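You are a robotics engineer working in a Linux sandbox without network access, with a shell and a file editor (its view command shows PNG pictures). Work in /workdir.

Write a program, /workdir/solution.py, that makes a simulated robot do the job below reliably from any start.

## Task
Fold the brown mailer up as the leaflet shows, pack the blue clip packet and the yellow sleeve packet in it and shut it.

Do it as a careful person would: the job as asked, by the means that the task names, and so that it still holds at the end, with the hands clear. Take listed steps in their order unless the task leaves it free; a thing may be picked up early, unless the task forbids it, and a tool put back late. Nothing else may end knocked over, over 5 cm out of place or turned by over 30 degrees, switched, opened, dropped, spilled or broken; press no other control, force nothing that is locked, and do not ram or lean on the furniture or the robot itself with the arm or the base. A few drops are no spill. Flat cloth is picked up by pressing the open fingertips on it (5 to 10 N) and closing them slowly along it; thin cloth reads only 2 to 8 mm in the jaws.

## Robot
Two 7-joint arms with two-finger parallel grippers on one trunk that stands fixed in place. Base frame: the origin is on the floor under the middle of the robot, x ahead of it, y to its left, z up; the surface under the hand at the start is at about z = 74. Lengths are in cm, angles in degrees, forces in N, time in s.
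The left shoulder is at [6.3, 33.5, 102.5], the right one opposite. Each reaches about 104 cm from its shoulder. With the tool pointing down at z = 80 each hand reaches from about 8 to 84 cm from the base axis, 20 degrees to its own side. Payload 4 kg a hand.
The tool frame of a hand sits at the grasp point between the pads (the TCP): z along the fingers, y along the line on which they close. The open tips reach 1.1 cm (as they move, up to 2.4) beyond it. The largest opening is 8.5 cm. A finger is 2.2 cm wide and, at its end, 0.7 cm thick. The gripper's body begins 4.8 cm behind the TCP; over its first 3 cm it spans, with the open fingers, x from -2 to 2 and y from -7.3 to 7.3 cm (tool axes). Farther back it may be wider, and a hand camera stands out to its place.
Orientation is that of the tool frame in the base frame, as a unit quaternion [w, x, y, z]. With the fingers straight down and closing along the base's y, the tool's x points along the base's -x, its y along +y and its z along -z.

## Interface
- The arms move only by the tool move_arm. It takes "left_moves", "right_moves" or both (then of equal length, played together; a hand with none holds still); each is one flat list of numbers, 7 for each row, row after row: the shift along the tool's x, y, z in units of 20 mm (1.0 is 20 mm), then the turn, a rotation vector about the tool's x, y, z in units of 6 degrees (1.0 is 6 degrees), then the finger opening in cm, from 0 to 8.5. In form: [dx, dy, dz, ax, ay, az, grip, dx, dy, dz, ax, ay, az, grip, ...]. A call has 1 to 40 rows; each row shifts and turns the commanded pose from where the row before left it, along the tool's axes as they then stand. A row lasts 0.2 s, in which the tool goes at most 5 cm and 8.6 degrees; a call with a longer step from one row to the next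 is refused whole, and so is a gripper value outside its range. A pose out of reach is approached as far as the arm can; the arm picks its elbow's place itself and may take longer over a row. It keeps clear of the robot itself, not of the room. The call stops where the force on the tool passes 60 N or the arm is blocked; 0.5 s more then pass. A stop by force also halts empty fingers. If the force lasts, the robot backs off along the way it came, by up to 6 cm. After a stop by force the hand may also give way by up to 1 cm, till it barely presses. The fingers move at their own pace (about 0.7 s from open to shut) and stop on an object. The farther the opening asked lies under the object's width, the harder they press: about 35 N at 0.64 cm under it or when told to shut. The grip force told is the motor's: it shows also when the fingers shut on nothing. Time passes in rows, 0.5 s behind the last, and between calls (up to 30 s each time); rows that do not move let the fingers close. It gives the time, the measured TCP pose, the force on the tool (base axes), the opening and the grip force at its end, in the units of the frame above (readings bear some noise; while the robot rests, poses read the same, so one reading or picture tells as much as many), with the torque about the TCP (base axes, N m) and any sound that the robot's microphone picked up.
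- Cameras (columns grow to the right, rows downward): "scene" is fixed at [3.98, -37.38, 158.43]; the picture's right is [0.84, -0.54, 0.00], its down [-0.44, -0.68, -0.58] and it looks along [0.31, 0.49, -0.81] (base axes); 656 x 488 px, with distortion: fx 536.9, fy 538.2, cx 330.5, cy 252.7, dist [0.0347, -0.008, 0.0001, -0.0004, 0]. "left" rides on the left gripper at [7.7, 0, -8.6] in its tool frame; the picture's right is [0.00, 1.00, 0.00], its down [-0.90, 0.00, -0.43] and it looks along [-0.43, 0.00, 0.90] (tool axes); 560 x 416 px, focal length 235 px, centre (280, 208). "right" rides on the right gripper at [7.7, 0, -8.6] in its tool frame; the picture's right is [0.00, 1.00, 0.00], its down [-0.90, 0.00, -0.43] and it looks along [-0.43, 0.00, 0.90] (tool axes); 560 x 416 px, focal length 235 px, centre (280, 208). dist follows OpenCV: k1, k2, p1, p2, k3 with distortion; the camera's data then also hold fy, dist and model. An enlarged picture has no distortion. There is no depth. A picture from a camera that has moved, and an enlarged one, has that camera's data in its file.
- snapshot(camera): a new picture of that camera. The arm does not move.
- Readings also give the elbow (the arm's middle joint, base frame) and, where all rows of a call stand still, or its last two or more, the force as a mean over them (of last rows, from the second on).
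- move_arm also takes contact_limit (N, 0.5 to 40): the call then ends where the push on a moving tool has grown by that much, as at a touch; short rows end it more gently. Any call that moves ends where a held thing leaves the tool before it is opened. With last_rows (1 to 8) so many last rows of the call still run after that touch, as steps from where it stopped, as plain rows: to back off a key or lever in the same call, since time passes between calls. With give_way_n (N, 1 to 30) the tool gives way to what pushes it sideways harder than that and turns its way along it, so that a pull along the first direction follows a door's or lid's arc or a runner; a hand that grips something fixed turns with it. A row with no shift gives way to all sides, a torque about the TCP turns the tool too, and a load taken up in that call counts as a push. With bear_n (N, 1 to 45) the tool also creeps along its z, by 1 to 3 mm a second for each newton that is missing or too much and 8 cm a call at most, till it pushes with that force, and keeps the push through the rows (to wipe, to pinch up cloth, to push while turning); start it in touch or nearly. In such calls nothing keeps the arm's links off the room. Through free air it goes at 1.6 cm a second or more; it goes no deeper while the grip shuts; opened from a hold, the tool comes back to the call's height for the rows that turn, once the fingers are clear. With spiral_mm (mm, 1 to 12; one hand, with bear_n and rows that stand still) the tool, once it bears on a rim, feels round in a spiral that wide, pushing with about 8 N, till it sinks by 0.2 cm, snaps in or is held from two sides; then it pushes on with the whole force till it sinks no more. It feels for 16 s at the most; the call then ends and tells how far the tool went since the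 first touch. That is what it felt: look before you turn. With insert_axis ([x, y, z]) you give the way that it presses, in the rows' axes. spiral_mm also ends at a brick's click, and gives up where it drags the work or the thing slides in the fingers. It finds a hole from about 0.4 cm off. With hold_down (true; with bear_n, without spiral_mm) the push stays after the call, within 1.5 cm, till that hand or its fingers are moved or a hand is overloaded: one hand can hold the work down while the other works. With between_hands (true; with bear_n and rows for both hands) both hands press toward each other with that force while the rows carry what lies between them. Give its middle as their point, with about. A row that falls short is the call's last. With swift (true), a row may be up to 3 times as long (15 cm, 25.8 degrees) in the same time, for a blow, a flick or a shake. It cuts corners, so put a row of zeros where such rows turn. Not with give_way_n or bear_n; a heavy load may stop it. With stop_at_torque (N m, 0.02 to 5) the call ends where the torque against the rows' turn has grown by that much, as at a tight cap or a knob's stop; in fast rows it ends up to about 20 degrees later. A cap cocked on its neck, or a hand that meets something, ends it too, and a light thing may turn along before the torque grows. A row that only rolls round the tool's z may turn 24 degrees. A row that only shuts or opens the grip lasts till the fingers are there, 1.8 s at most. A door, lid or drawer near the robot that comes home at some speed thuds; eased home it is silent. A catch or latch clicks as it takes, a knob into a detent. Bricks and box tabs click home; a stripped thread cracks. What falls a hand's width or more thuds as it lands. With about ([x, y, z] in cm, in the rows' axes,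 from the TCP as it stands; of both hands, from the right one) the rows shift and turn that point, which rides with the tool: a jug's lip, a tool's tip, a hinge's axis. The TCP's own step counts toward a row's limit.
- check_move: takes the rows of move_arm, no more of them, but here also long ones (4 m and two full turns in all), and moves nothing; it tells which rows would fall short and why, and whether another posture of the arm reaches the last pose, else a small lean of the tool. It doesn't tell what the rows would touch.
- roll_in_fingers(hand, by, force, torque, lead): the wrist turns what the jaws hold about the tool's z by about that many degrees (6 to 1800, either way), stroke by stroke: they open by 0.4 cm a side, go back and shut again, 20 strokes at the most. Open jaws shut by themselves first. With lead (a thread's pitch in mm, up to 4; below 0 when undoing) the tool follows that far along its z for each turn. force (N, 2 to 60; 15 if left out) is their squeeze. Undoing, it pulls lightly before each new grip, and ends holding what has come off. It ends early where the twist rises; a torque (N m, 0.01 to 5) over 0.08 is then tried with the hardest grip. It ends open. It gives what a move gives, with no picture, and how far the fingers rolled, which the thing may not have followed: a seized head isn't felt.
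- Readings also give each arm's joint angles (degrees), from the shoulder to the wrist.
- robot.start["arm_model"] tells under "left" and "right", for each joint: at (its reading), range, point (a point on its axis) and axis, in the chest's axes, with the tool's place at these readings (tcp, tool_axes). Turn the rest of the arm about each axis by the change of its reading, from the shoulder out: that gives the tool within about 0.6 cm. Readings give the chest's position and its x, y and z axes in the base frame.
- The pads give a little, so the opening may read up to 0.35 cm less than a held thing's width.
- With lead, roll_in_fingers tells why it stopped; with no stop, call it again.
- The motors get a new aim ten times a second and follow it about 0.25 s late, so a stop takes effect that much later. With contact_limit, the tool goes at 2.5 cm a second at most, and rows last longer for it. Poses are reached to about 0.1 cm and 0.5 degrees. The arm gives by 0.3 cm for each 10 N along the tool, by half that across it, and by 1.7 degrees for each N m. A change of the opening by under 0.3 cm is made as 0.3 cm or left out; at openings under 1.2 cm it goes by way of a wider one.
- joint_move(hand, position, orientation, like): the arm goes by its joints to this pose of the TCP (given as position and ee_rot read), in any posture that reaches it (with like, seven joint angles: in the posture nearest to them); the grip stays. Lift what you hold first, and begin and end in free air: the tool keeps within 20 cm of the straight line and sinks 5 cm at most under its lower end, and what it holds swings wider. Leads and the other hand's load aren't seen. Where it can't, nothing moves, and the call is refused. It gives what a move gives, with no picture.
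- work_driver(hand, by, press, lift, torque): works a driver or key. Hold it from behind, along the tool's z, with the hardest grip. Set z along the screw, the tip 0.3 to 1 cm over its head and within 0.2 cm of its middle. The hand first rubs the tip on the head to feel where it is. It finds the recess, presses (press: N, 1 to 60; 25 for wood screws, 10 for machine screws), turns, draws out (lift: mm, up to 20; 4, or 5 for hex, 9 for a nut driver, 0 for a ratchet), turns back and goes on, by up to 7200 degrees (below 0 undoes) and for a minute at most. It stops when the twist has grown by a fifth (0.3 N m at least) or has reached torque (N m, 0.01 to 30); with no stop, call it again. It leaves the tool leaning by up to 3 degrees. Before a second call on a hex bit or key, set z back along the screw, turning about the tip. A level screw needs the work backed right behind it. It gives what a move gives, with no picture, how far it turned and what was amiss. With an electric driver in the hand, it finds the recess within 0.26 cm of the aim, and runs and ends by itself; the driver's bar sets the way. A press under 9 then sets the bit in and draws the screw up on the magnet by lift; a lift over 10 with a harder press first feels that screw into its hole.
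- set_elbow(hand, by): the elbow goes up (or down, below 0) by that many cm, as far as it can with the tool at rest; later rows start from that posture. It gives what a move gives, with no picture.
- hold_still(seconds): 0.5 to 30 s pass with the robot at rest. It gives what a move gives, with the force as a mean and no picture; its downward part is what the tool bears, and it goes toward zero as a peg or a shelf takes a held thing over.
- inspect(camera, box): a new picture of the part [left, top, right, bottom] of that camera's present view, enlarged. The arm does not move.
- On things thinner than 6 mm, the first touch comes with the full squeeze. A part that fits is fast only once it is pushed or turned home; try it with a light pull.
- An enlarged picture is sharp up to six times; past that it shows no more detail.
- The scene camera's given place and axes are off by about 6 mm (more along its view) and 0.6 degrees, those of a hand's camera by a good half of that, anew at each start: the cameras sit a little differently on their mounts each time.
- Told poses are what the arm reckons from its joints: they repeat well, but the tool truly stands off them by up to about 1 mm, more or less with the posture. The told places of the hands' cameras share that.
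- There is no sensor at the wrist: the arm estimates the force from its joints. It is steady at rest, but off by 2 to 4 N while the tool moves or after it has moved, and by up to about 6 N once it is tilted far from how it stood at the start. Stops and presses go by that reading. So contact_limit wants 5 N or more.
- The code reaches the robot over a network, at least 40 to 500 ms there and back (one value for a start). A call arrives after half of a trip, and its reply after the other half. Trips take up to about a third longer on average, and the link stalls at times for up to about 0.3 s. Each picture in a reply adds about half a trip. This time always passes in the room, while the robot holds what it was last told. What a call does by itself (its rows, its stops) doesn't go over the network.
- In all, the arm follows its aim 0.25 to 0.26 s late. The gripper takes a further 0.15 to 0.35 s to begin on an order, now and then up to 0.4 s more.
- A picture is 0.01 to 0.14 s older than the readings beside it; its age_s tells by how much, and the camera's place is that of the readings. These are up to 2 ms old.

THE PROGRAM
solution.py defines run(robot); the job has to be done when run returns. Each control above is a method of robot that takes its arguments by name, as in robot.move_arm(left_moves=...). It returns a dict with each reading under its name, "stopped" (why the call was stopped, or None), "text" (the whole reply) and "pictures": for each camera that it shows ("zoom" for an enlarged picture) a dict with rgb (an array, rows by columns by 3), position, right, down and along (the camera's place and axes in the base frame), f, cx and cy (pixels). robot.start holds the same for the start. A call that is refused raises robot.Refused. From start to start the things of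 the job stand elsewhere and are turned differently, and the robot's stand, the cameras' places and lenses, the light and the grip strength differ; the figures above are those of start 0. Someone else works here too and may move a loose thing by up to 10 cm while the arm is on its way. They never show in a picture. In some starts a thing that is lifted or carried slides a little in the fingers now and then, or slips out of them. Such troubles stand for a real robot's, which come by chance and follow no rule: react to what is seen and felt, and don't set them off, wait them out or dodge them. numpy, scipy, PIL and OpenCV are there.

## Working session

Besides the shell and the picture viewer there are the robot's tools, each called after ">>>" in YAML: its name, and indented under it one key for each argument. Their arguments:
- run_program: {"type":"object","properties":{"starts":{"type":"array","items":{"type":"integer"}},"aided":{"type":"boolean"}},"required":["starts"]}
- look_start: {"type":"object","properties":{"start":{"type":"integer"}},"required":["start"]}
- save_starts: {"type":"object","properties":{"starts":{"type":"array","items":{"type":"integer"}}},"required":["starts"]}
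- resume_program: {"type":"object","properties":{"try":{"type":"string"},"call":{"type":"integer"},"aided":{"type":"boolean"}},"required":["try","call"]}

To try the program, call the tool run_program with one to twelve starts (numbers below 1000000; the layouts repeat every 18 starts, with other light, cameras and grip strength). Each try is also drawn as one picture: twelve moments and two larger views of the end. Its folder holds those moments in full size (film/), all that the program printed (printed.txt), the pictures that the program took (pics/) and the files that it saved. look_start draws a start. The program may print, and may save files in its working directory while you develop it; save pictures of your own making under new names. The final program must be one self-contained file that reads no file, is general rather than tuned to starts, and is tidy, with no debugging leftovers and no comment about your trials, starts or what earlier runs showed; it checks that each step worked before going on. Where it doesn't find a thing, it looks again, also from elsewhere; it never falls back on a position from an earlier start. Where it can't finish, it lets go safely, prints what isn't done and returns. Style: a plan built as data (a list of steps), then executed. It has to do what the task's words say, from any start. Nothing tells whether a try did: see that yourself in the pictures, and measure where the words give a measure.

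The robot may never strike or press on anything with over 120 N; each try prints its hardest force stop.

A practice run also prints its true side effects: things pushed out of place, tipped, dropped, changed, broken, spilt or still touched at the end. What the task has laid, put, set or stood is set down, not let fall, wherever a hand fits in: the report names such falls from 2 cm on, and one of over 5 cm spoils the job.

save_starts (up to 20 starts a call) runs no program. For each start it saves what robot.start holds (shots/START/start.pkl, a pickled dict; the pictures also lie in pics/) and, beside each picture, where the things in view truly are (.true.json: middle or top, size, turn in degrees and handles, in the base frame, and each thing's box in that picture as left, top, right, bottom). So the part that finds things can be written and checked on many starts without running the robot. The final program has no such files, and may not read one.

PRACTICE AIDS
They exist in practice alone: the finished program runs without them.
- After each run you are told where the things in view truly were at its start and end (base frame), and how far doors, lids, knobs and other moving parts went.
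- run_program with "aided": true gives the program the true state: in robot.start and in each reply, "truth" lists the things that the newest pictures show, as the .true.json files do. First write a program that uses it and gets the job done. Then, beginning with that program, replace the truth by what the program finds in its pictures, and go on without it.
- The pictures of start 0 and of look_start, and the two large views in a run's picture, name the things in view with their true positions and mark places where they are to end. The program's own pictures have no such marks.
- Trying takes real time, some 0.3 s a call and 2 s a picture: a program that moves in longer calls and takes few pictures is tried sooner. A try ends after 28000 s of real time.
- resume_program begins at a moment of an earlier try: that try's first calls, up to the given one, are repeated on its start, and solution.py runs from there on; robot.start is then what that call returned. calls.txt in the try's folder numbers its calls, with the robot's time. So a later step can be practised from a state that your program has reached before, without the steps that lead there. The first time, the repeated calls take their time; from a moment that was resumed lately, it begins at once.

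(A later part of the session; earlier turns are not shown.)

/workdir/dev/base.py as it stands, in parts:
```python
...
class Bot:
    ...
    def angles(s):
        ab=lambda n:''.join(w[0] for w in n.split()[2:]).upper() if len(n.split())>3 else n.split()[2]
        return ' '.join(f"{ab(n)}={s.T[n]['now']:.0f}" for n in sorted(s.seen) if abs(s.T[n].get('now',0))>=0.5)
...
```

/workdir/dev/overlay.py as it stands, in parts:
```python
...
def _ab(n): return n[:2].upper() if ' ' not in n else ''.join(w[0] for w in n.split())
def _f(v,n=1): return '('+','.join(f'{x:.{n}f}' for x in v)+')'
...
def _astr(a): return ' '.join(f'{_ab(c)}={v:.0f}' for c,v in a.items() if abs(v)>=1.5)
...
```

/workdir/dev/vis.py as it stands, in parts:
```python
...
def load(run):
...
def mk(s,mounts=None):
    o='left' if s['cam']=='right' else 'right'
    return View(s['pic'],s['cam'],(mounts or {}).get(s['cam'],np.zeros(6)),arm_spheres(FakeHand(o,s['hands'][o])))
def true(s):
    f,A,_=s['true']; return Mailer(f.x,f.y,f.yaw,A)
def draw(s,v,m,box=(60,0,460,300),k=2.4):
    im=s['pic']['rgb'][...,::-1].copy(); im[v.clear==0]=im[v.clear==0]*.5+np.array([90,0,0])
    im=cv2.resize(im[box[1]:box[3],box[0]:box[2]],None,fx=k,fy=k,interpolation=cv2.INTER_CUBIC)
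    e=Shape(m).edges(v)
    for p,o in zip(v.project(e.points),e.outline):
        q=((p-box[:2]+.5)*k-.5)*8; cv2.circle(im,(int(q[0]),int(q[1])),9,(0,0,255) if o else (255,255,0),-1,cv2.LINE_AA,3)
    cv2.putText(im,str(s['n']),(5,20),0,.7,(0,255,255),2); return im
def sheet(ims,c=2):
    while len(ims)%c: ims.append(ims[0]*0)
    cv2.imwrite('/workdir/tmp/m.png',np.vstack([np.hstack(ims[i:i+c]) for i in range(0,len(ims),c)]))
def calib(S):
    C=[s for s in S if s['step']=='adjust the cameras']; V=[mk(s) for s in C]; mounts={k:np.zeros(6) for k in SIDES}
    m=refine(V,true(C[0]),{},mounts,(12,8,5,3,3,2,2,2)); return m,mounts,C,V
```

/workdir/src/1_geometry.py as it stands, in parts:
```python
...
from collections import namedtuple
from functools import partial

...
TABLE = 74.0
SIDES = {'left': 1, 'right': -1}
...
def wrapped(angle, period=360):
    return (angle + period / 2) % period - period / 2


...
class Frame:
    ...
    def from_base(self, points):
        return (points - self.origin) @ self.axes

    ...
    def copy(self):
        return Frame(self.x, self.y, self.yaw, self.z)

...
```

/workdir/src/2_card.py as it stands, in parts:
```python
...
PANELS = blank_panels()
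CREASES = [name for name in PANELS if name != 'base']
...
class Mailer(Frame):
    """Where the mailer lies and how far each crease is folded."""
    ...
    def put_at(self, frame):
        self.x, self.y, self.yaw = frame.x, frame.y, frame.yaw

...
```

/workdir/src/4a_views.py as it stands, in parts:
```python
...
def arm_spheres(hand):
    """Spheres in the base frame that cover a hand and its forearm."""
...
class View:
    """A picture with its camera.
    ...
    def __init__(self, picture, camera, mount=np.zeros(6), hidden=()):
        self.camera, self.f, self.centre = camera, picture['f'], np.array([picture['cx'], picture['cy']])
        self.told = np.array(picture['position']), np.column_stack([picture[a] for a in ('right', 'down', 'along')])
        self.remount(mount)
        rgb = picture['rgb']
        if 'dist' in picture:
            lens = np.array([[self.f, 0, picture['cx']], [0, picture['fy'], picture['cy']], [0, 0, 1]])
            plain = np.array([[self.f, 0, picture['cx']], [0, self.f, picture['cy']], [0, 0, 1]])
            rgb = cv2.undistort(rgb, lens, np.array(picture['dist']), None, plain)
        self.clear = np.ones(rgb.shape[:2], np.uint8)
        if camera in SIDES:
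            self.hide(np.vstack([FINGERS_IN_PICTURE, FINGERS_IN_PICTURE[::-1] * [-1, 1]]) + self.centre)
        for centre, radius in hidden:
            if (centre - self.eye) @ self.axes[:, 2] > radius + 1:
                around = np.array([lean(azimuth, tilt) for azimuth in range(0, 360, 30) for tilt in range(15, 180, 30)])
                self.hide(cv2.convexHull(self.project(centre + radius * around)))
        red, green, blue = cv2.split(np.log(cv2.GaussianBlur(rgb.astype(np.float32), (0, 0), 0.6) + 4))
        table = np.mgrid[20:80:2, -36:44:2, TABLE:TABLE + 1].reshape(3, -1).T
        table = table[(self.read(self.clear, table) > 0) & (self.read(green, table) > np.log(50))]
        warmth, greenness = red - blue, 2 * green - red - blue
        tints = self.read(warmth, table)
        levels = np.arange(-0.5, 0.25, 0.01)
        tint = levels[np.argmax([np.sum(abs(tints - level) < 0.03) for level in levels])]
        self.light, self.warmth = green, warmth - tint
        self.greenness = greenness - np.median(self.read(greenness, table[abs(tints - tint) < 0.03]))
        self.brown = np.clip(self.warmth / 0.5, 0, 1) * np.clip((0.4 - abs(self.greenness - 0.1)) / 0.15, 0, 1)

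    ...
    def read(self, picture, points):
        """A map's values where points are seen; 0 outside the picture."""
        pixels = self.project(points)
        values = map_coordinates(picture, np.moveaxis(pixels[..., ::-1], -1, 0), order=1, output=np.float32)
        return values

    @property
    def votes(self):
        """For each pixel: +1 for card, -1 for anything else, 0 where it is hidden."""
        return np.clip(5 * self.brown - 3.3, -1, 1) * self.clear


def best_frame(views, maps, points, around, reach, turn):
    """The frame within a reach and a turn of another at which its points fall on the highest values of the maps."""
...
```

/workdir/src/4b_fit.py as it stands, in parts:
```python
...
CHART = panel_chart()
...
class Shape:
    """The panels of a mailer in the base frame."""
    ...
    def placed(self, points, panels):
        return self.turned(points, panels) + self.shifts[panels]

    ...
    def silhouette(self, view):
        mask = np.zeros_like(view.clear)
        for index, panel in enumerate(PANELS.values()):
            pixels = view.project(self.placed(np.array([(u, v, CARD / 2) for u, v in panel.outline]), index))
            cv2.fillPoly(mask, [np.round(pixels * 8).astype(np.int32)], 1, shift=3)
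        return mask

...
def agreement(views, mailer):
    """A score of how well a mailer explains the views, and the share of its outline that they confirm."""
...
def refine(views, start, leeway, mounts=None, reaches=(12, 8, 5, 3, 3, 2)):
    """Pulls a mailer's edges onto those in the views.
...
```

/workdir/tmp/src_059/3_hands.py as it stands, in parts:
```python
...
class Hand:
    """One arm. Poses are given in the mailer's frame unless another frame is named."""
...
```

View /workdir/tmp/m.png

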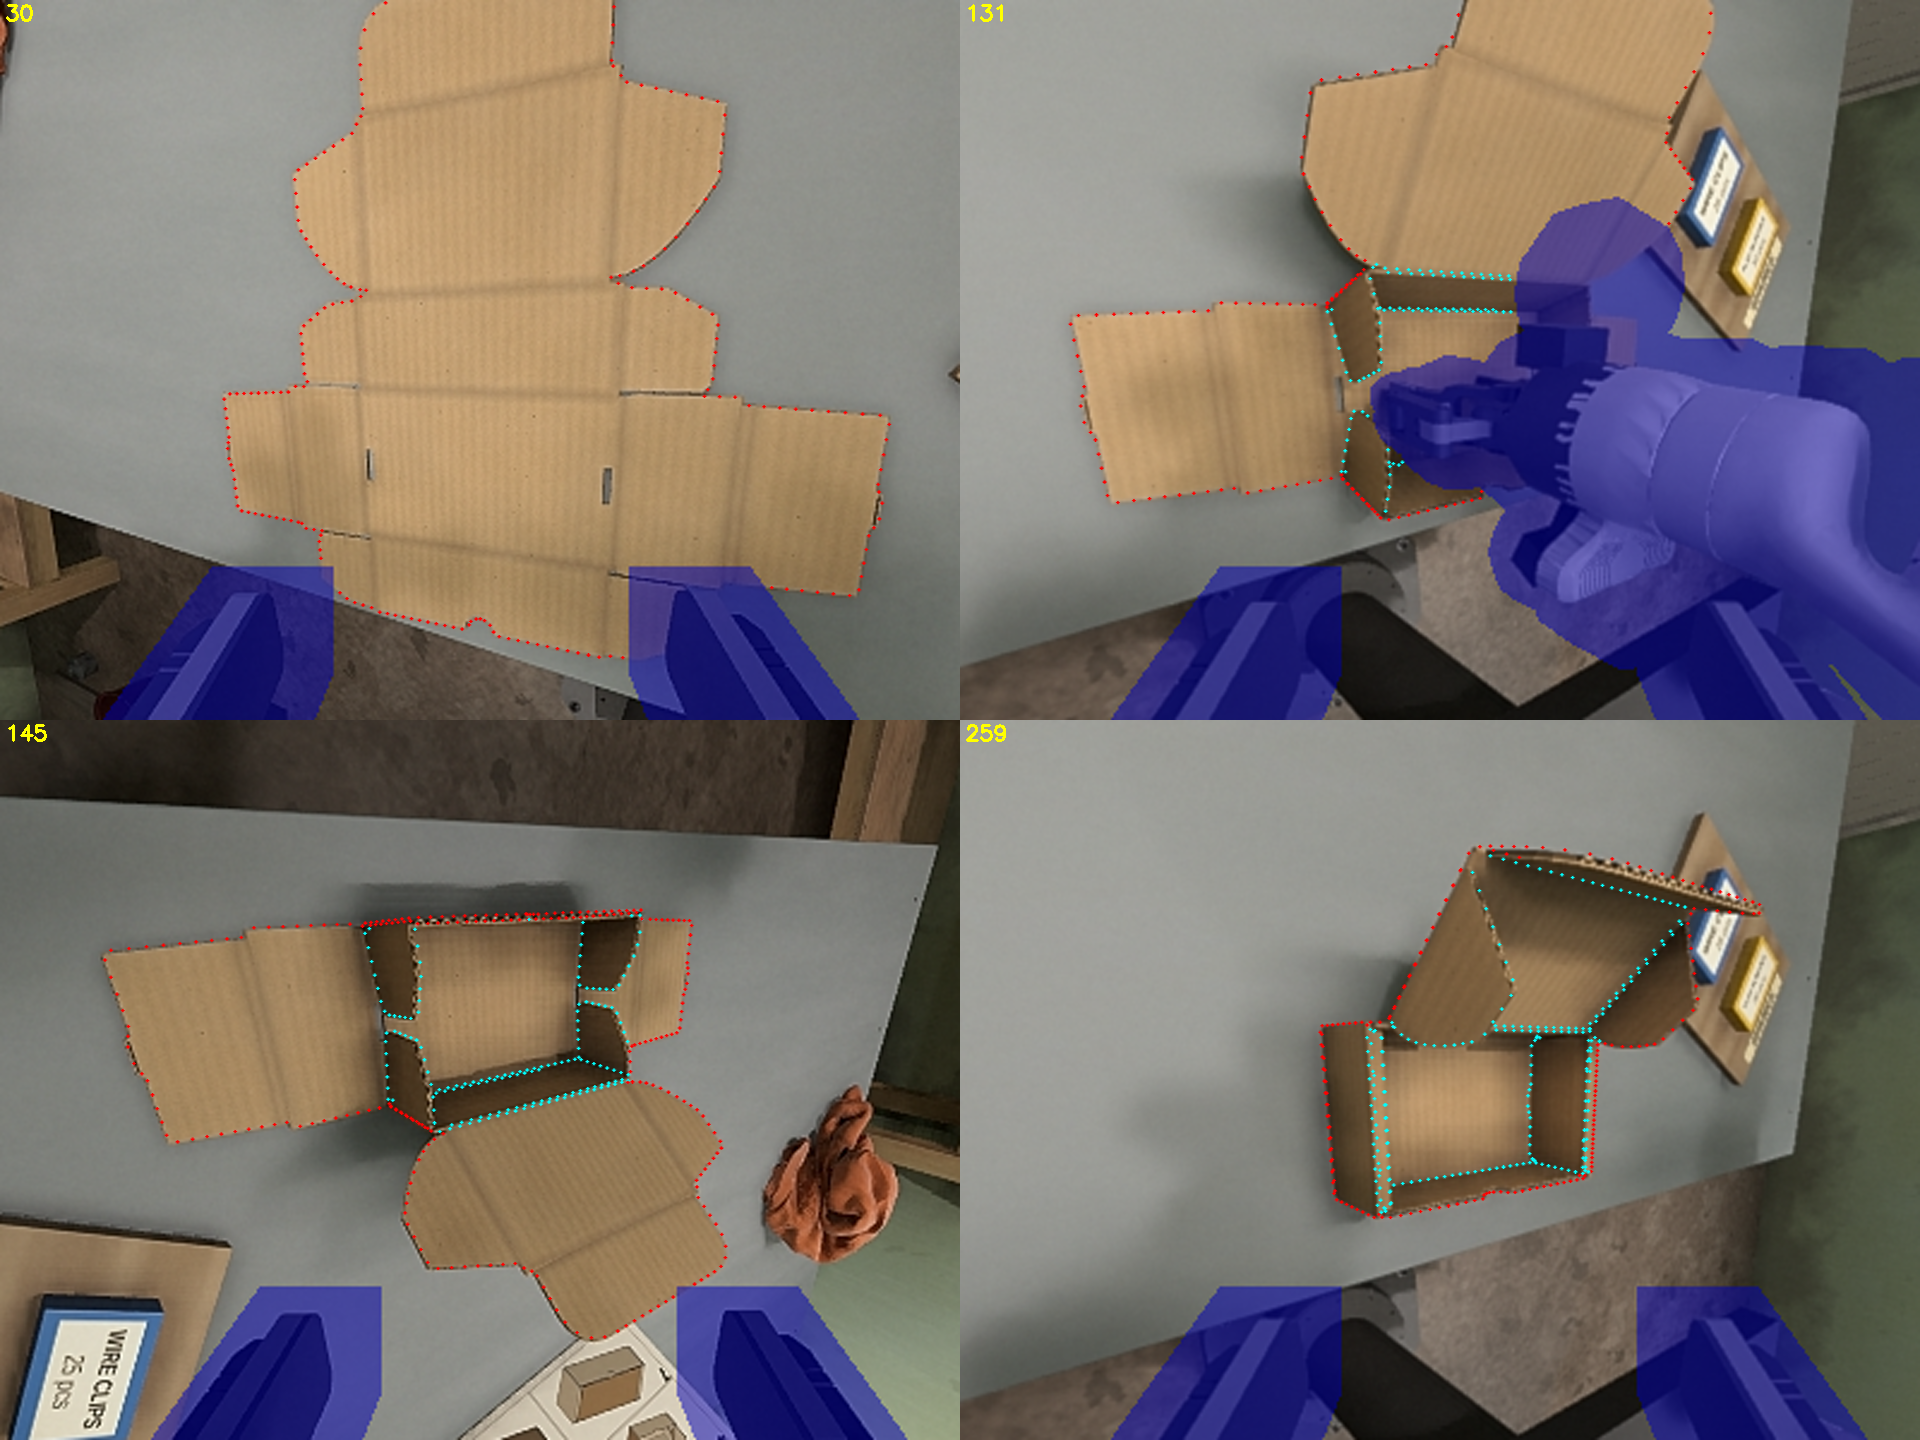

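```bash
cd /workdir; sed -i "s/np.array(\[picture\['cx'\], picture\['cy'\]\])$/np.array([picture['cx'], picture['cy']]) - 0.5/" src/4a_views.py
cat >> dev/vis.py <<'E'
def groups(S):
    G=[]
    for s in S:
        if G and G[-1][-1]['n']==s['n']-1 and len(G[-1])==1: G[-1].append(s)
        else: G.append([s])
    return G
def err(m,T):
    return np.r_[T.from_base(m.origin)[:2],m.yaw-T.yaw]
E
cat > tmp/c4.py <<'E'
exec(open('/workdir/dev/vis.py').read())
import time,collections
rng=np.random.default_rng(0); E=collections.defaultdict(list); AE=collections.defaultdict(list)
for st in (19,20,23,25,27,34,29):
    S=load(f'059_start{st}'); m,mounts,C,V=calib(S)
    for g in groups(S):
        if g[0]['n']<=C[-1]['n'] or (len(g)==1 and 'pack' in g[0]['step']): continue
        V=[mk(s,mounts) for s in g]; T=true(g[0]); lee={c:6 for c,a in T.angles.items() if abs(a)>3}
        m0=T.copy({c:T.angles[c]+rng.normal()*3 for c in lee}); m0.x+=rng.normal()*.4; m0.y+=rng.normal()*.4; m0.yaw+=rng.normal()*1
        m=refine(V,m0,lee); key=(g[0]['step'][:22],len(g))
        E[key].append([*err(m,T),agreement(V,m)[1]])
        for c in lee:
            if c in g[0]['true'][2]: AE[key+(c,)].append(m.angles[c]-T.angles[c])
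for k,e in E.items():
    e=np.array(e); print(f'{k[0]:23}{k[1]}',_f(e.mean(0)[:3],2),_f(abs(e).max(0)[:3],2),f'q{e[:,3].min():.2f}',' '.join(f'{_ab(c)}{np.mean(AE[k+(c,)]):+.0f}/{np.abs(AE[k+(c,)]).max():.0f}' for c in CREASES if AE[k+(c,)] and (len(k)) and np.abs(AE[k+(c,)]).max()>1.5))
E
time python3 tmp/c4.py
```

```text
raise the front wall   1 (-0.01,-0.01,0.04) (0.10,0.13,0.10) q0.98 
raise the front wall   2 (-0.01,0.02,0.02) (0.09,0.11,0.14) q0.93 
raise the back wall    1 (0.01,0.04,0.09) (0.08,0.16,0.28) q0.86 rfe-0/6
raise the back wall    2 (-0.01,0.02,-0.04) (0.10,0.13,0.18) q0.91 FR+1/2 LI-1/2 lbe+0/2
make room for the side 2 (-0.01,0.01,-0.00) (0.09,0.11,0.14) q0.93 FR+1/2 lbe-1/4 rbe-0/2
fold the left ears in  1 (0.01,0.02,0.08) (0.06,0.15,0.23) q0.92 rfe+1/6 rbe+1/4
fold the left ears in  2 (-0.01,0.02,0.01) (0.11,0.07,0.22) q0.94 lfe-1/2 lbe+0/4 rbe-2/3
fold the right ears in 1 (-0.00,-0.02,-0.03) (0.13,0.14,0.12) q0.93 lfe+1/6 lbe-0/3 rbe-2/4
fold the right ears in 2 (-0.01,0.01,-0.02) (0.08,0.08,0.23) q0.95 lfe-1/2 lbe+0/2 rfe-0/2 rbe+1/5
set the walls upright  1 (0.02,0.03,0.16) (0.08,0.12,0.34) q0.94 lfe-0/7 lbe+1/3 rfe-0/6 rbe-2/9
set the walls upright  2 (-0.01,-0.00,0.05) (0.09,0.12,0.17) q0.92 FR+0/2 LI-1/2 lfe-1/3 lbe+1/4 rfe+1/2 rbe-0/3
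roll the right side in 1 (0.03,-0.03,-0.04) (0.10,0.14,0.12) q0.90 BA+1/2 LI-1/2 lfe+1/6 lbe+0/4 rfe-1/6 rbe+1/3
roll the right side in 2 (-0.02,0.04,-0.03) (0.09,0.10,0.14) q0.88 FR+1/2 lfe+0/5 lbe+1/3 rbe+0/7 rt+1/4 ri-1/3
roll the left side in  1 (0.02,0.02,0.13) (0.11,0.11,0.40) q0.90 lfe-1/4 lbe-0/2 rfe-0/5 rbe-1/4 ro-0/4 rt+1/4 ri+0/7
roll the left side in  2 (-0.00,0.04,0.02) (0.09,0.14,0.10) q0.91 FR+1/2 LI-1/2 lfe-0/5 lbe-2/6 lt+1/4 li-2/5 rbe-2/4 rt+1/4
fold the left wing     1 (0.01,0.01,0.18) (0.06,0.13,0.35) q0.88 FR+1/2 lfe-1/5 lt-2/4 li-0/2 rfe-0/3 rbe-0/4 rt+0/6 ri-0/4
fold the left wing     2 (0.00,0.07,-0.03) (0.12,0.24,0.15) q0.94 FR+1/2 lfe-1/8 lbe-1/5 lw+1/2 lo+1/2 lt-0/5 li+1/6 rbe-0/6 ro-1/2 rt+0/4
fold the flap          1 (-0.08,0.04,0.08) (0.22,0.19,0.39) q0.92 lfe-0/3 lbe+0/6 lw+2/5 lo+1/2 lt-1/2 li+1/3 rt+1/6 ri+1/7
fold the flap          2 (-0.00,0.03,0.01) (0.12,0.11,0.13) q0.96 FR+1/2 LI-2/3 FL+1/2 lfe+1/7 lbe+1/4 lw+1/2 lt-0/4 li-0/3 rbe-0/6 rt+0/3 ri+0/2
fold the right wing    1 (-0.06,0.04,0.03) (0.15,0.21,0.29) q0.92 FR-0/2 BA-0/2 LI-0/3 FL+1/2 lfe-0/6 lbe+0/3 lw+1/4 lo+1/2 lt+0/4 li-0/3 ro-1/2 rt-1/5 ri-1/6
fold the right wing    2 (-0.02,0.07,0.02) (0.09,0.19,0.19) q0.97 FR+1/2 LI-0/2 lfe-1/5 lbe-1/5 lw+2/3 lo+1/2 lt-0/4 li+1/4 rbe-1/6 rw+1/3 rt+1/5
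pack the blue packet   2 (-0.02,0.07,0.03) (0.07,0.20,0.25) q0.95 FR+1/3 FL+1/2 lfe-2/6 lbe-0/7 lw+2/4 lo+1/2 lt-1/5 li+0/5 rbe-1/8 rw-1/3 ro-1/2 rt+1/7
pack the yellow packet 2 (-0.02,0.07,0.03) (0.08,0.22,0.23) q0.95 FR+1/3 LI-0/2 FL+0/2 lfe-1/6 lbe-1/6 lw+1/2 lt-1/5 li+1/3 rbe-1/8 rw+0/2 ro-1/2 rt+0/3
shut the lid           1 (-0.05,0.05,-0.03) (0.14,0.21,0.21) q0.95 FR+0/2 BA+1/2 LI-0/2 lfe-2/6 lbe-1/7 lw-1/3 lo+2/3 lt-1/5 li+2/5 rt+1/6 ri+1/3
shut the lid           2 (-0.02,0.00,0.01) (0.13,0.09,0.18) q0.99 FR+1/3 LI-5/7 lfe-1/7 lbe-4/6 lw-1/6 lt+2/6 li-0/6 rfe-3/5 rbe-2/8 rw+2/5 rt-0/6 ri-0/5
make room for the back 2 (-0.00,-0.05,0.11) (0.01,0.09,0.20) q0.91 
make room for the lid  2 (0.02,0.07,0.04) (0.02,0.07,0.04) q0.93 lfe-3/3 li-2/2 rbe+5/5
real	0m21.791s
user	0m21.775s
sys	0m0.187s
```

```bash
cd /workdir; cat > tmp/c5.py <<'E'
exec(open('/workdir/dev/vis.py').read())
S=load('059_start23'); m,mounts,C,V=calib(S); g=groups(S)[-1]; V=[mk(s,mounts) for s in g]; T=true(g[0]); print(T.angles)
m=refine(V,T,{c:6 for c,a in T.angles.items() if abs(a)>3}); print(_astr(m.angles))
sheet([draw(s,v,x,(170,50,370,200),4.6) for x in (T,m) for s,v in zip(g,V)])
E
python3 tmp/c5.py
```

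```text
{'front': np.float64(89.42480922896897), 'back': np.float64(91.08469440058495), 'lid': 91.5, 'flap': 88, 'left front ear': 90.0, 'left back ear': 90.0, 'left wing': 101.8, 'left outer': 89.6, 'left top': 93.8, 'left inner': 85.5, 'right front ear': 89.4, 'right back ear': 89.5, 'right wing': 100.3, 'right outer': 89.5, 'right top': 92.4, 'right inner': 86.9}
FR=90 BA=91 LI=92 FL=88 lfe=90 lbe=90 lw=102 lo=90 lt=94 li=85 rfe=89 rbe=90 rw=100 ro=90 rt=93 ri=87
```

View /workdir/tmp/m.png

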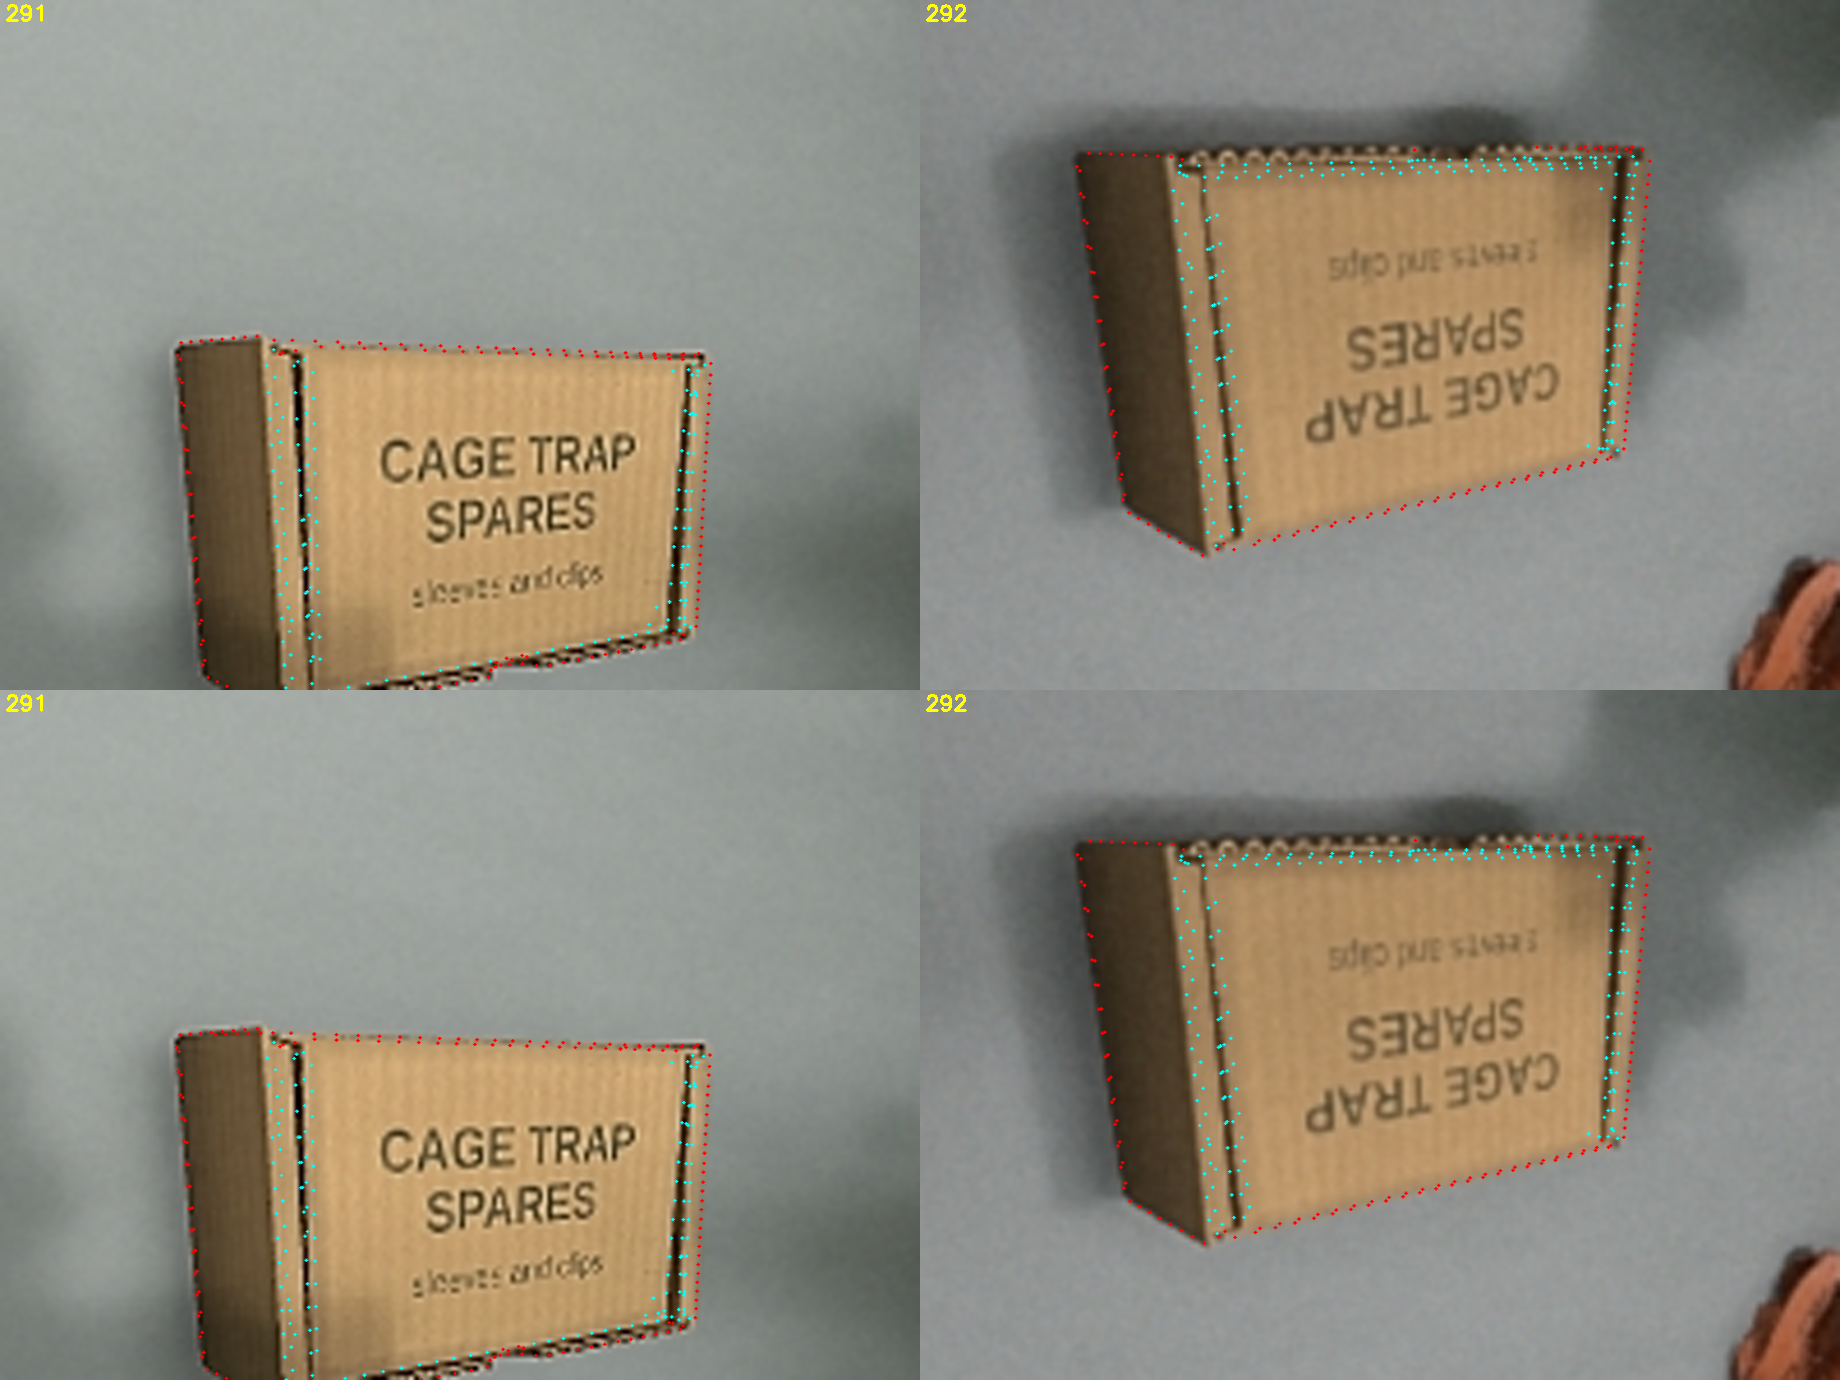

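```bash
cd /workdir; cat >> src/4b_fit.py <<'E'


def leeway_of(mailer, doubted=()):
    """Creases in doubt may be anywhere, folded ones give a little, and flat panels stay on the table."""
    return {crease: 20 if crease in doubted else 5 for crease, angle in mailer.angles.items()
            if crease in doubted or abs(angle) > 3}


def swept(views, mailer, creases):
    """Tries each crease at all angles, and moves it if the views clearly favour another one."""
    for crease in [crease for crease in CREASES if crease in creases]:
        now = mailer.angles[crease]
        low = -70 if crease == 'lid' or 'ear' in crease else 0
        trials = [mailer.copy({crease: float(angle)}) for angle in range(low, 126, 5) if abs(angle - now) > 7]
        score, best = max(((agreement(views, trial)[0], trial) for trial in trials), key=lambda pair: pair[0])
        if score > agreement(views, mailer)[0] + 8:
            mailer = best
    return mailer


def fitted(views, guess, doubted):
    mailer = refine(views, guess, leeway_of(guess))
    for _ in range(3):
        before = refine(views, mailer, leeway_of(mailer, doubted), reaches=(6, 4, 3, 2))
        mailer = swept(views, before, doubted)
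        if mailer is before:
            break
    return mailer


def located(views, guess, reach, turn):
    """Looks for a mailer of known folds anywhere within a reach and a turn."""
    v, u = np.mgrid[80:520:17, 180:570:17].reshape(2, -1)
    on = CHART[v, u] < len(PANELS)
    points = Shape(Mailer(angles=guess.angles)).placed((np.column_stack([u, v, 300 + 0 * u]) - 300)[on] / 10,
                                                       CHART[v, u][on]) - TABLE * Z
    mailer = guess.copy()
    mailer.put_at(best_frame(views, [view.votes for view in views], points, guess, reach, turn)[0])
    return mailer
E
python3 - <<'E'
p='/workdir/src/4a_views.py'; s=open(p).read()
s=s.replace('''        values = map_coordinates(picture, np.moveaxis(pixels[..., ::-1], -1, 0), order=1, output=np.float32)
        return values

    @property
    def votes(self):
        """For each pixel: +1 for card, -1 for anything else, 0 where it is hidden."""
        return np.clip(5 * self.brown - 3.3, -1, 1) * self.clear
''','''        return map_coordinates(picture, np.moveaxis(pixels[..., ::-1], -1, 0), order=1, output=np.float32)

    @cached_property
    def votes(self):
        """For each pixel: +1 for card, -1 for anything else, 0 where it is hidden."""
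        return np.clip(5 * self.brown - 3.3, -1, 1) * self.clear
''')
open(p,'w').write(s)
p='/workdir/src/1_geometry.py'; s=open(p).read()
s=s.replace('import partial','import cached_property, partial'); open(p,'w').write(s)
E
cat > tmp/c6.py <<'E'
exec(open('/workdir/dev/vis.py').read())
import time,json
for i in range(18):
    s=pickle.load(open(f'shots/{i}/start.pkl','rb')); t=time.time()
    class L: readings=s
    hid=sum((arm_spheres(Hand(L,h,None)) for h in SIDES),[])
    v=View(s['pictures']['scene'],'scene',hidden=hid)
    m=located([v],Mailer(45,16,0),28,180); m2=refine([v],m,{})
    j=json.load(open(f'shots/{i}/pics/000_scene.true.json')); j=j['things'] if isinstance(j,dict) else j; j=[x for x in j if x['name']=='brown mailer'][0]
    T=Mailer(*j['centre'][:2],wrapped(j['yaw']+90,180))
    print(i,_f(err(m,T)),_f(err(m2,T)),round(agreement([v],m2)[1],2),round(time.time()-t,1))
E
python3 tmp/c6.py
```

```text
0 (0.2,-0.5,-0.2) (0.1,-0.2,-0.6) 0.93 1.0
1 (0.7,1.7,-0.8) (0.5,1.8,-0.2) 0.99 1.0
2 (-0.1,-0.4,0.2) (0.0,-0.2,-0.4) 0.97 1.0
3 (-0.1,-0.6,-0.8) (0.1,-0.4,-0.1) 0.95 1.1
4 (0.6,-0.1,-1.2) (0.6,0.0,-0.3) 0.97 1.1
5 (-0.3,-0.6,0.2) (-0.4,-0.8,0.7) 0.98 1.1
6 (0.3,0.4,2.0) (0.1,0.5,0.6) 0.9 1.0
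7 (-0.4,-1.7,-1.6) (-0.2,-1.6,-0.1) 0.97 1.1
8 (-1.2,0.7,-0.8) (-1.2,0.5,-0.0) 0.98 1.0
9 (-0.6,0.0,-2.0) (-0.6,0.1,-0.7) 0.97 1.0
10 (0.7,0.1,1.0) (0.3,0.3,0.0) 0.98 1.0
11 (-0.7,-0.1,0.2) (-0.7,0.3,0.1) 0.98 1.1
12 (0.4,0.1,-0.8) (-0.1,-0.1,-0.3) 0.97 1.1
13 (-1.3,-0.3,-1.2) (-1.0,-0.2,-0.9) 0.95 0.9
14 (-1.1,-0.6,-1.2) (-1.2,-0.9,-0.7) 0.98 0.9
15 (-0.1,-0.9,0.0) (-0.2,-0.2,-0.8) 0.98 1.0
16 (2.2,-0.9,2.8) (1.7,0.1,1.2) 0.97 1.0
17 (0.7,-1.4,-0.2) (0.9,-1.4,-0.3) 0.94 1.0
```

```bash
cd /workdir; cat > tmp/c7.py <<'E'
exec(open('/workdir/dev/vis.py').read())
rows=[]
for st in (20,25,27,34):
    S=load(f'059_start{st}'); P=[s for s in S if 'pack' in s['step']]
    ims=[]
    for s in (S[2],P[-6],P[-1]):
        v=mk(s); im=s['pic']['rgb'][...,::-1].copy()
        b=v.warmth<-0.4; y=(v.warmth>0.8)&(v.greenness>0.4)
        for m,c in((b,(0,0,255)),(y,(255,0,255))):
            cs,_=cv2.findContours(m.astype(np.uint8),cv2.RETR_LIST,cv2.CHAIN_APPROX_NONE); cv2.drawContours(im,cs,-1,c,1)
        ims.append(im[:330])
        if s is P[-6]: print(st,'blue',np.percentile(v.warmth[b],[10,50,90]),np.percentile(v.greenness[b],[10,50,90]),'yellow',np.percentile(v.warmth[y],[10,50,90]),np.percentile(v.greenness[y],[10,50,90]))
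        if s is P[-1]: m=(Shape(true(s)).silhouette(v)>0); print('  card',np.percentile(v.warmth[m],[50,90,95]),np.percentile(v.greenness[m],[50,90,95]))
    rows+=ims
sheet(rows,3)
E
python3 tmp/c7.py
```

```text
20 blue [-0.87 -0.74 -0.54] [-0.08  0.    0.08] yellow [0.97 1.23 1.48] [0.49 0.74 0.88]
  card [0.54 0.74 0.76] [0.08 0.17 0.23]
25 blue [-0.89 -0.75 -0.48] [-0.08  0.01  0.07] yellow [0.99 1.33 1.57] [0.54 0.84 1.07]
  card [0.55 0.78 0.84] [0.1  0.19 0.32]
27 blue [-0.88 -0.76 -0.52] [-0.09  0.01  0.08] yellow [0.98 1.25 1.41] [0.52 0.76 0.9 ]
  card [0.55 0.72 0.78] [0.08 0.18 0.26]
34 blue [-0.9  -0.78 -0.5 ] [-0.09 -0.01  0.05] yellow [1.03 1.34 1.6 ] [0.52 0.81 0.96]
  card [0.56 0.78 0.81] [0.08 0.16 0.26]
```

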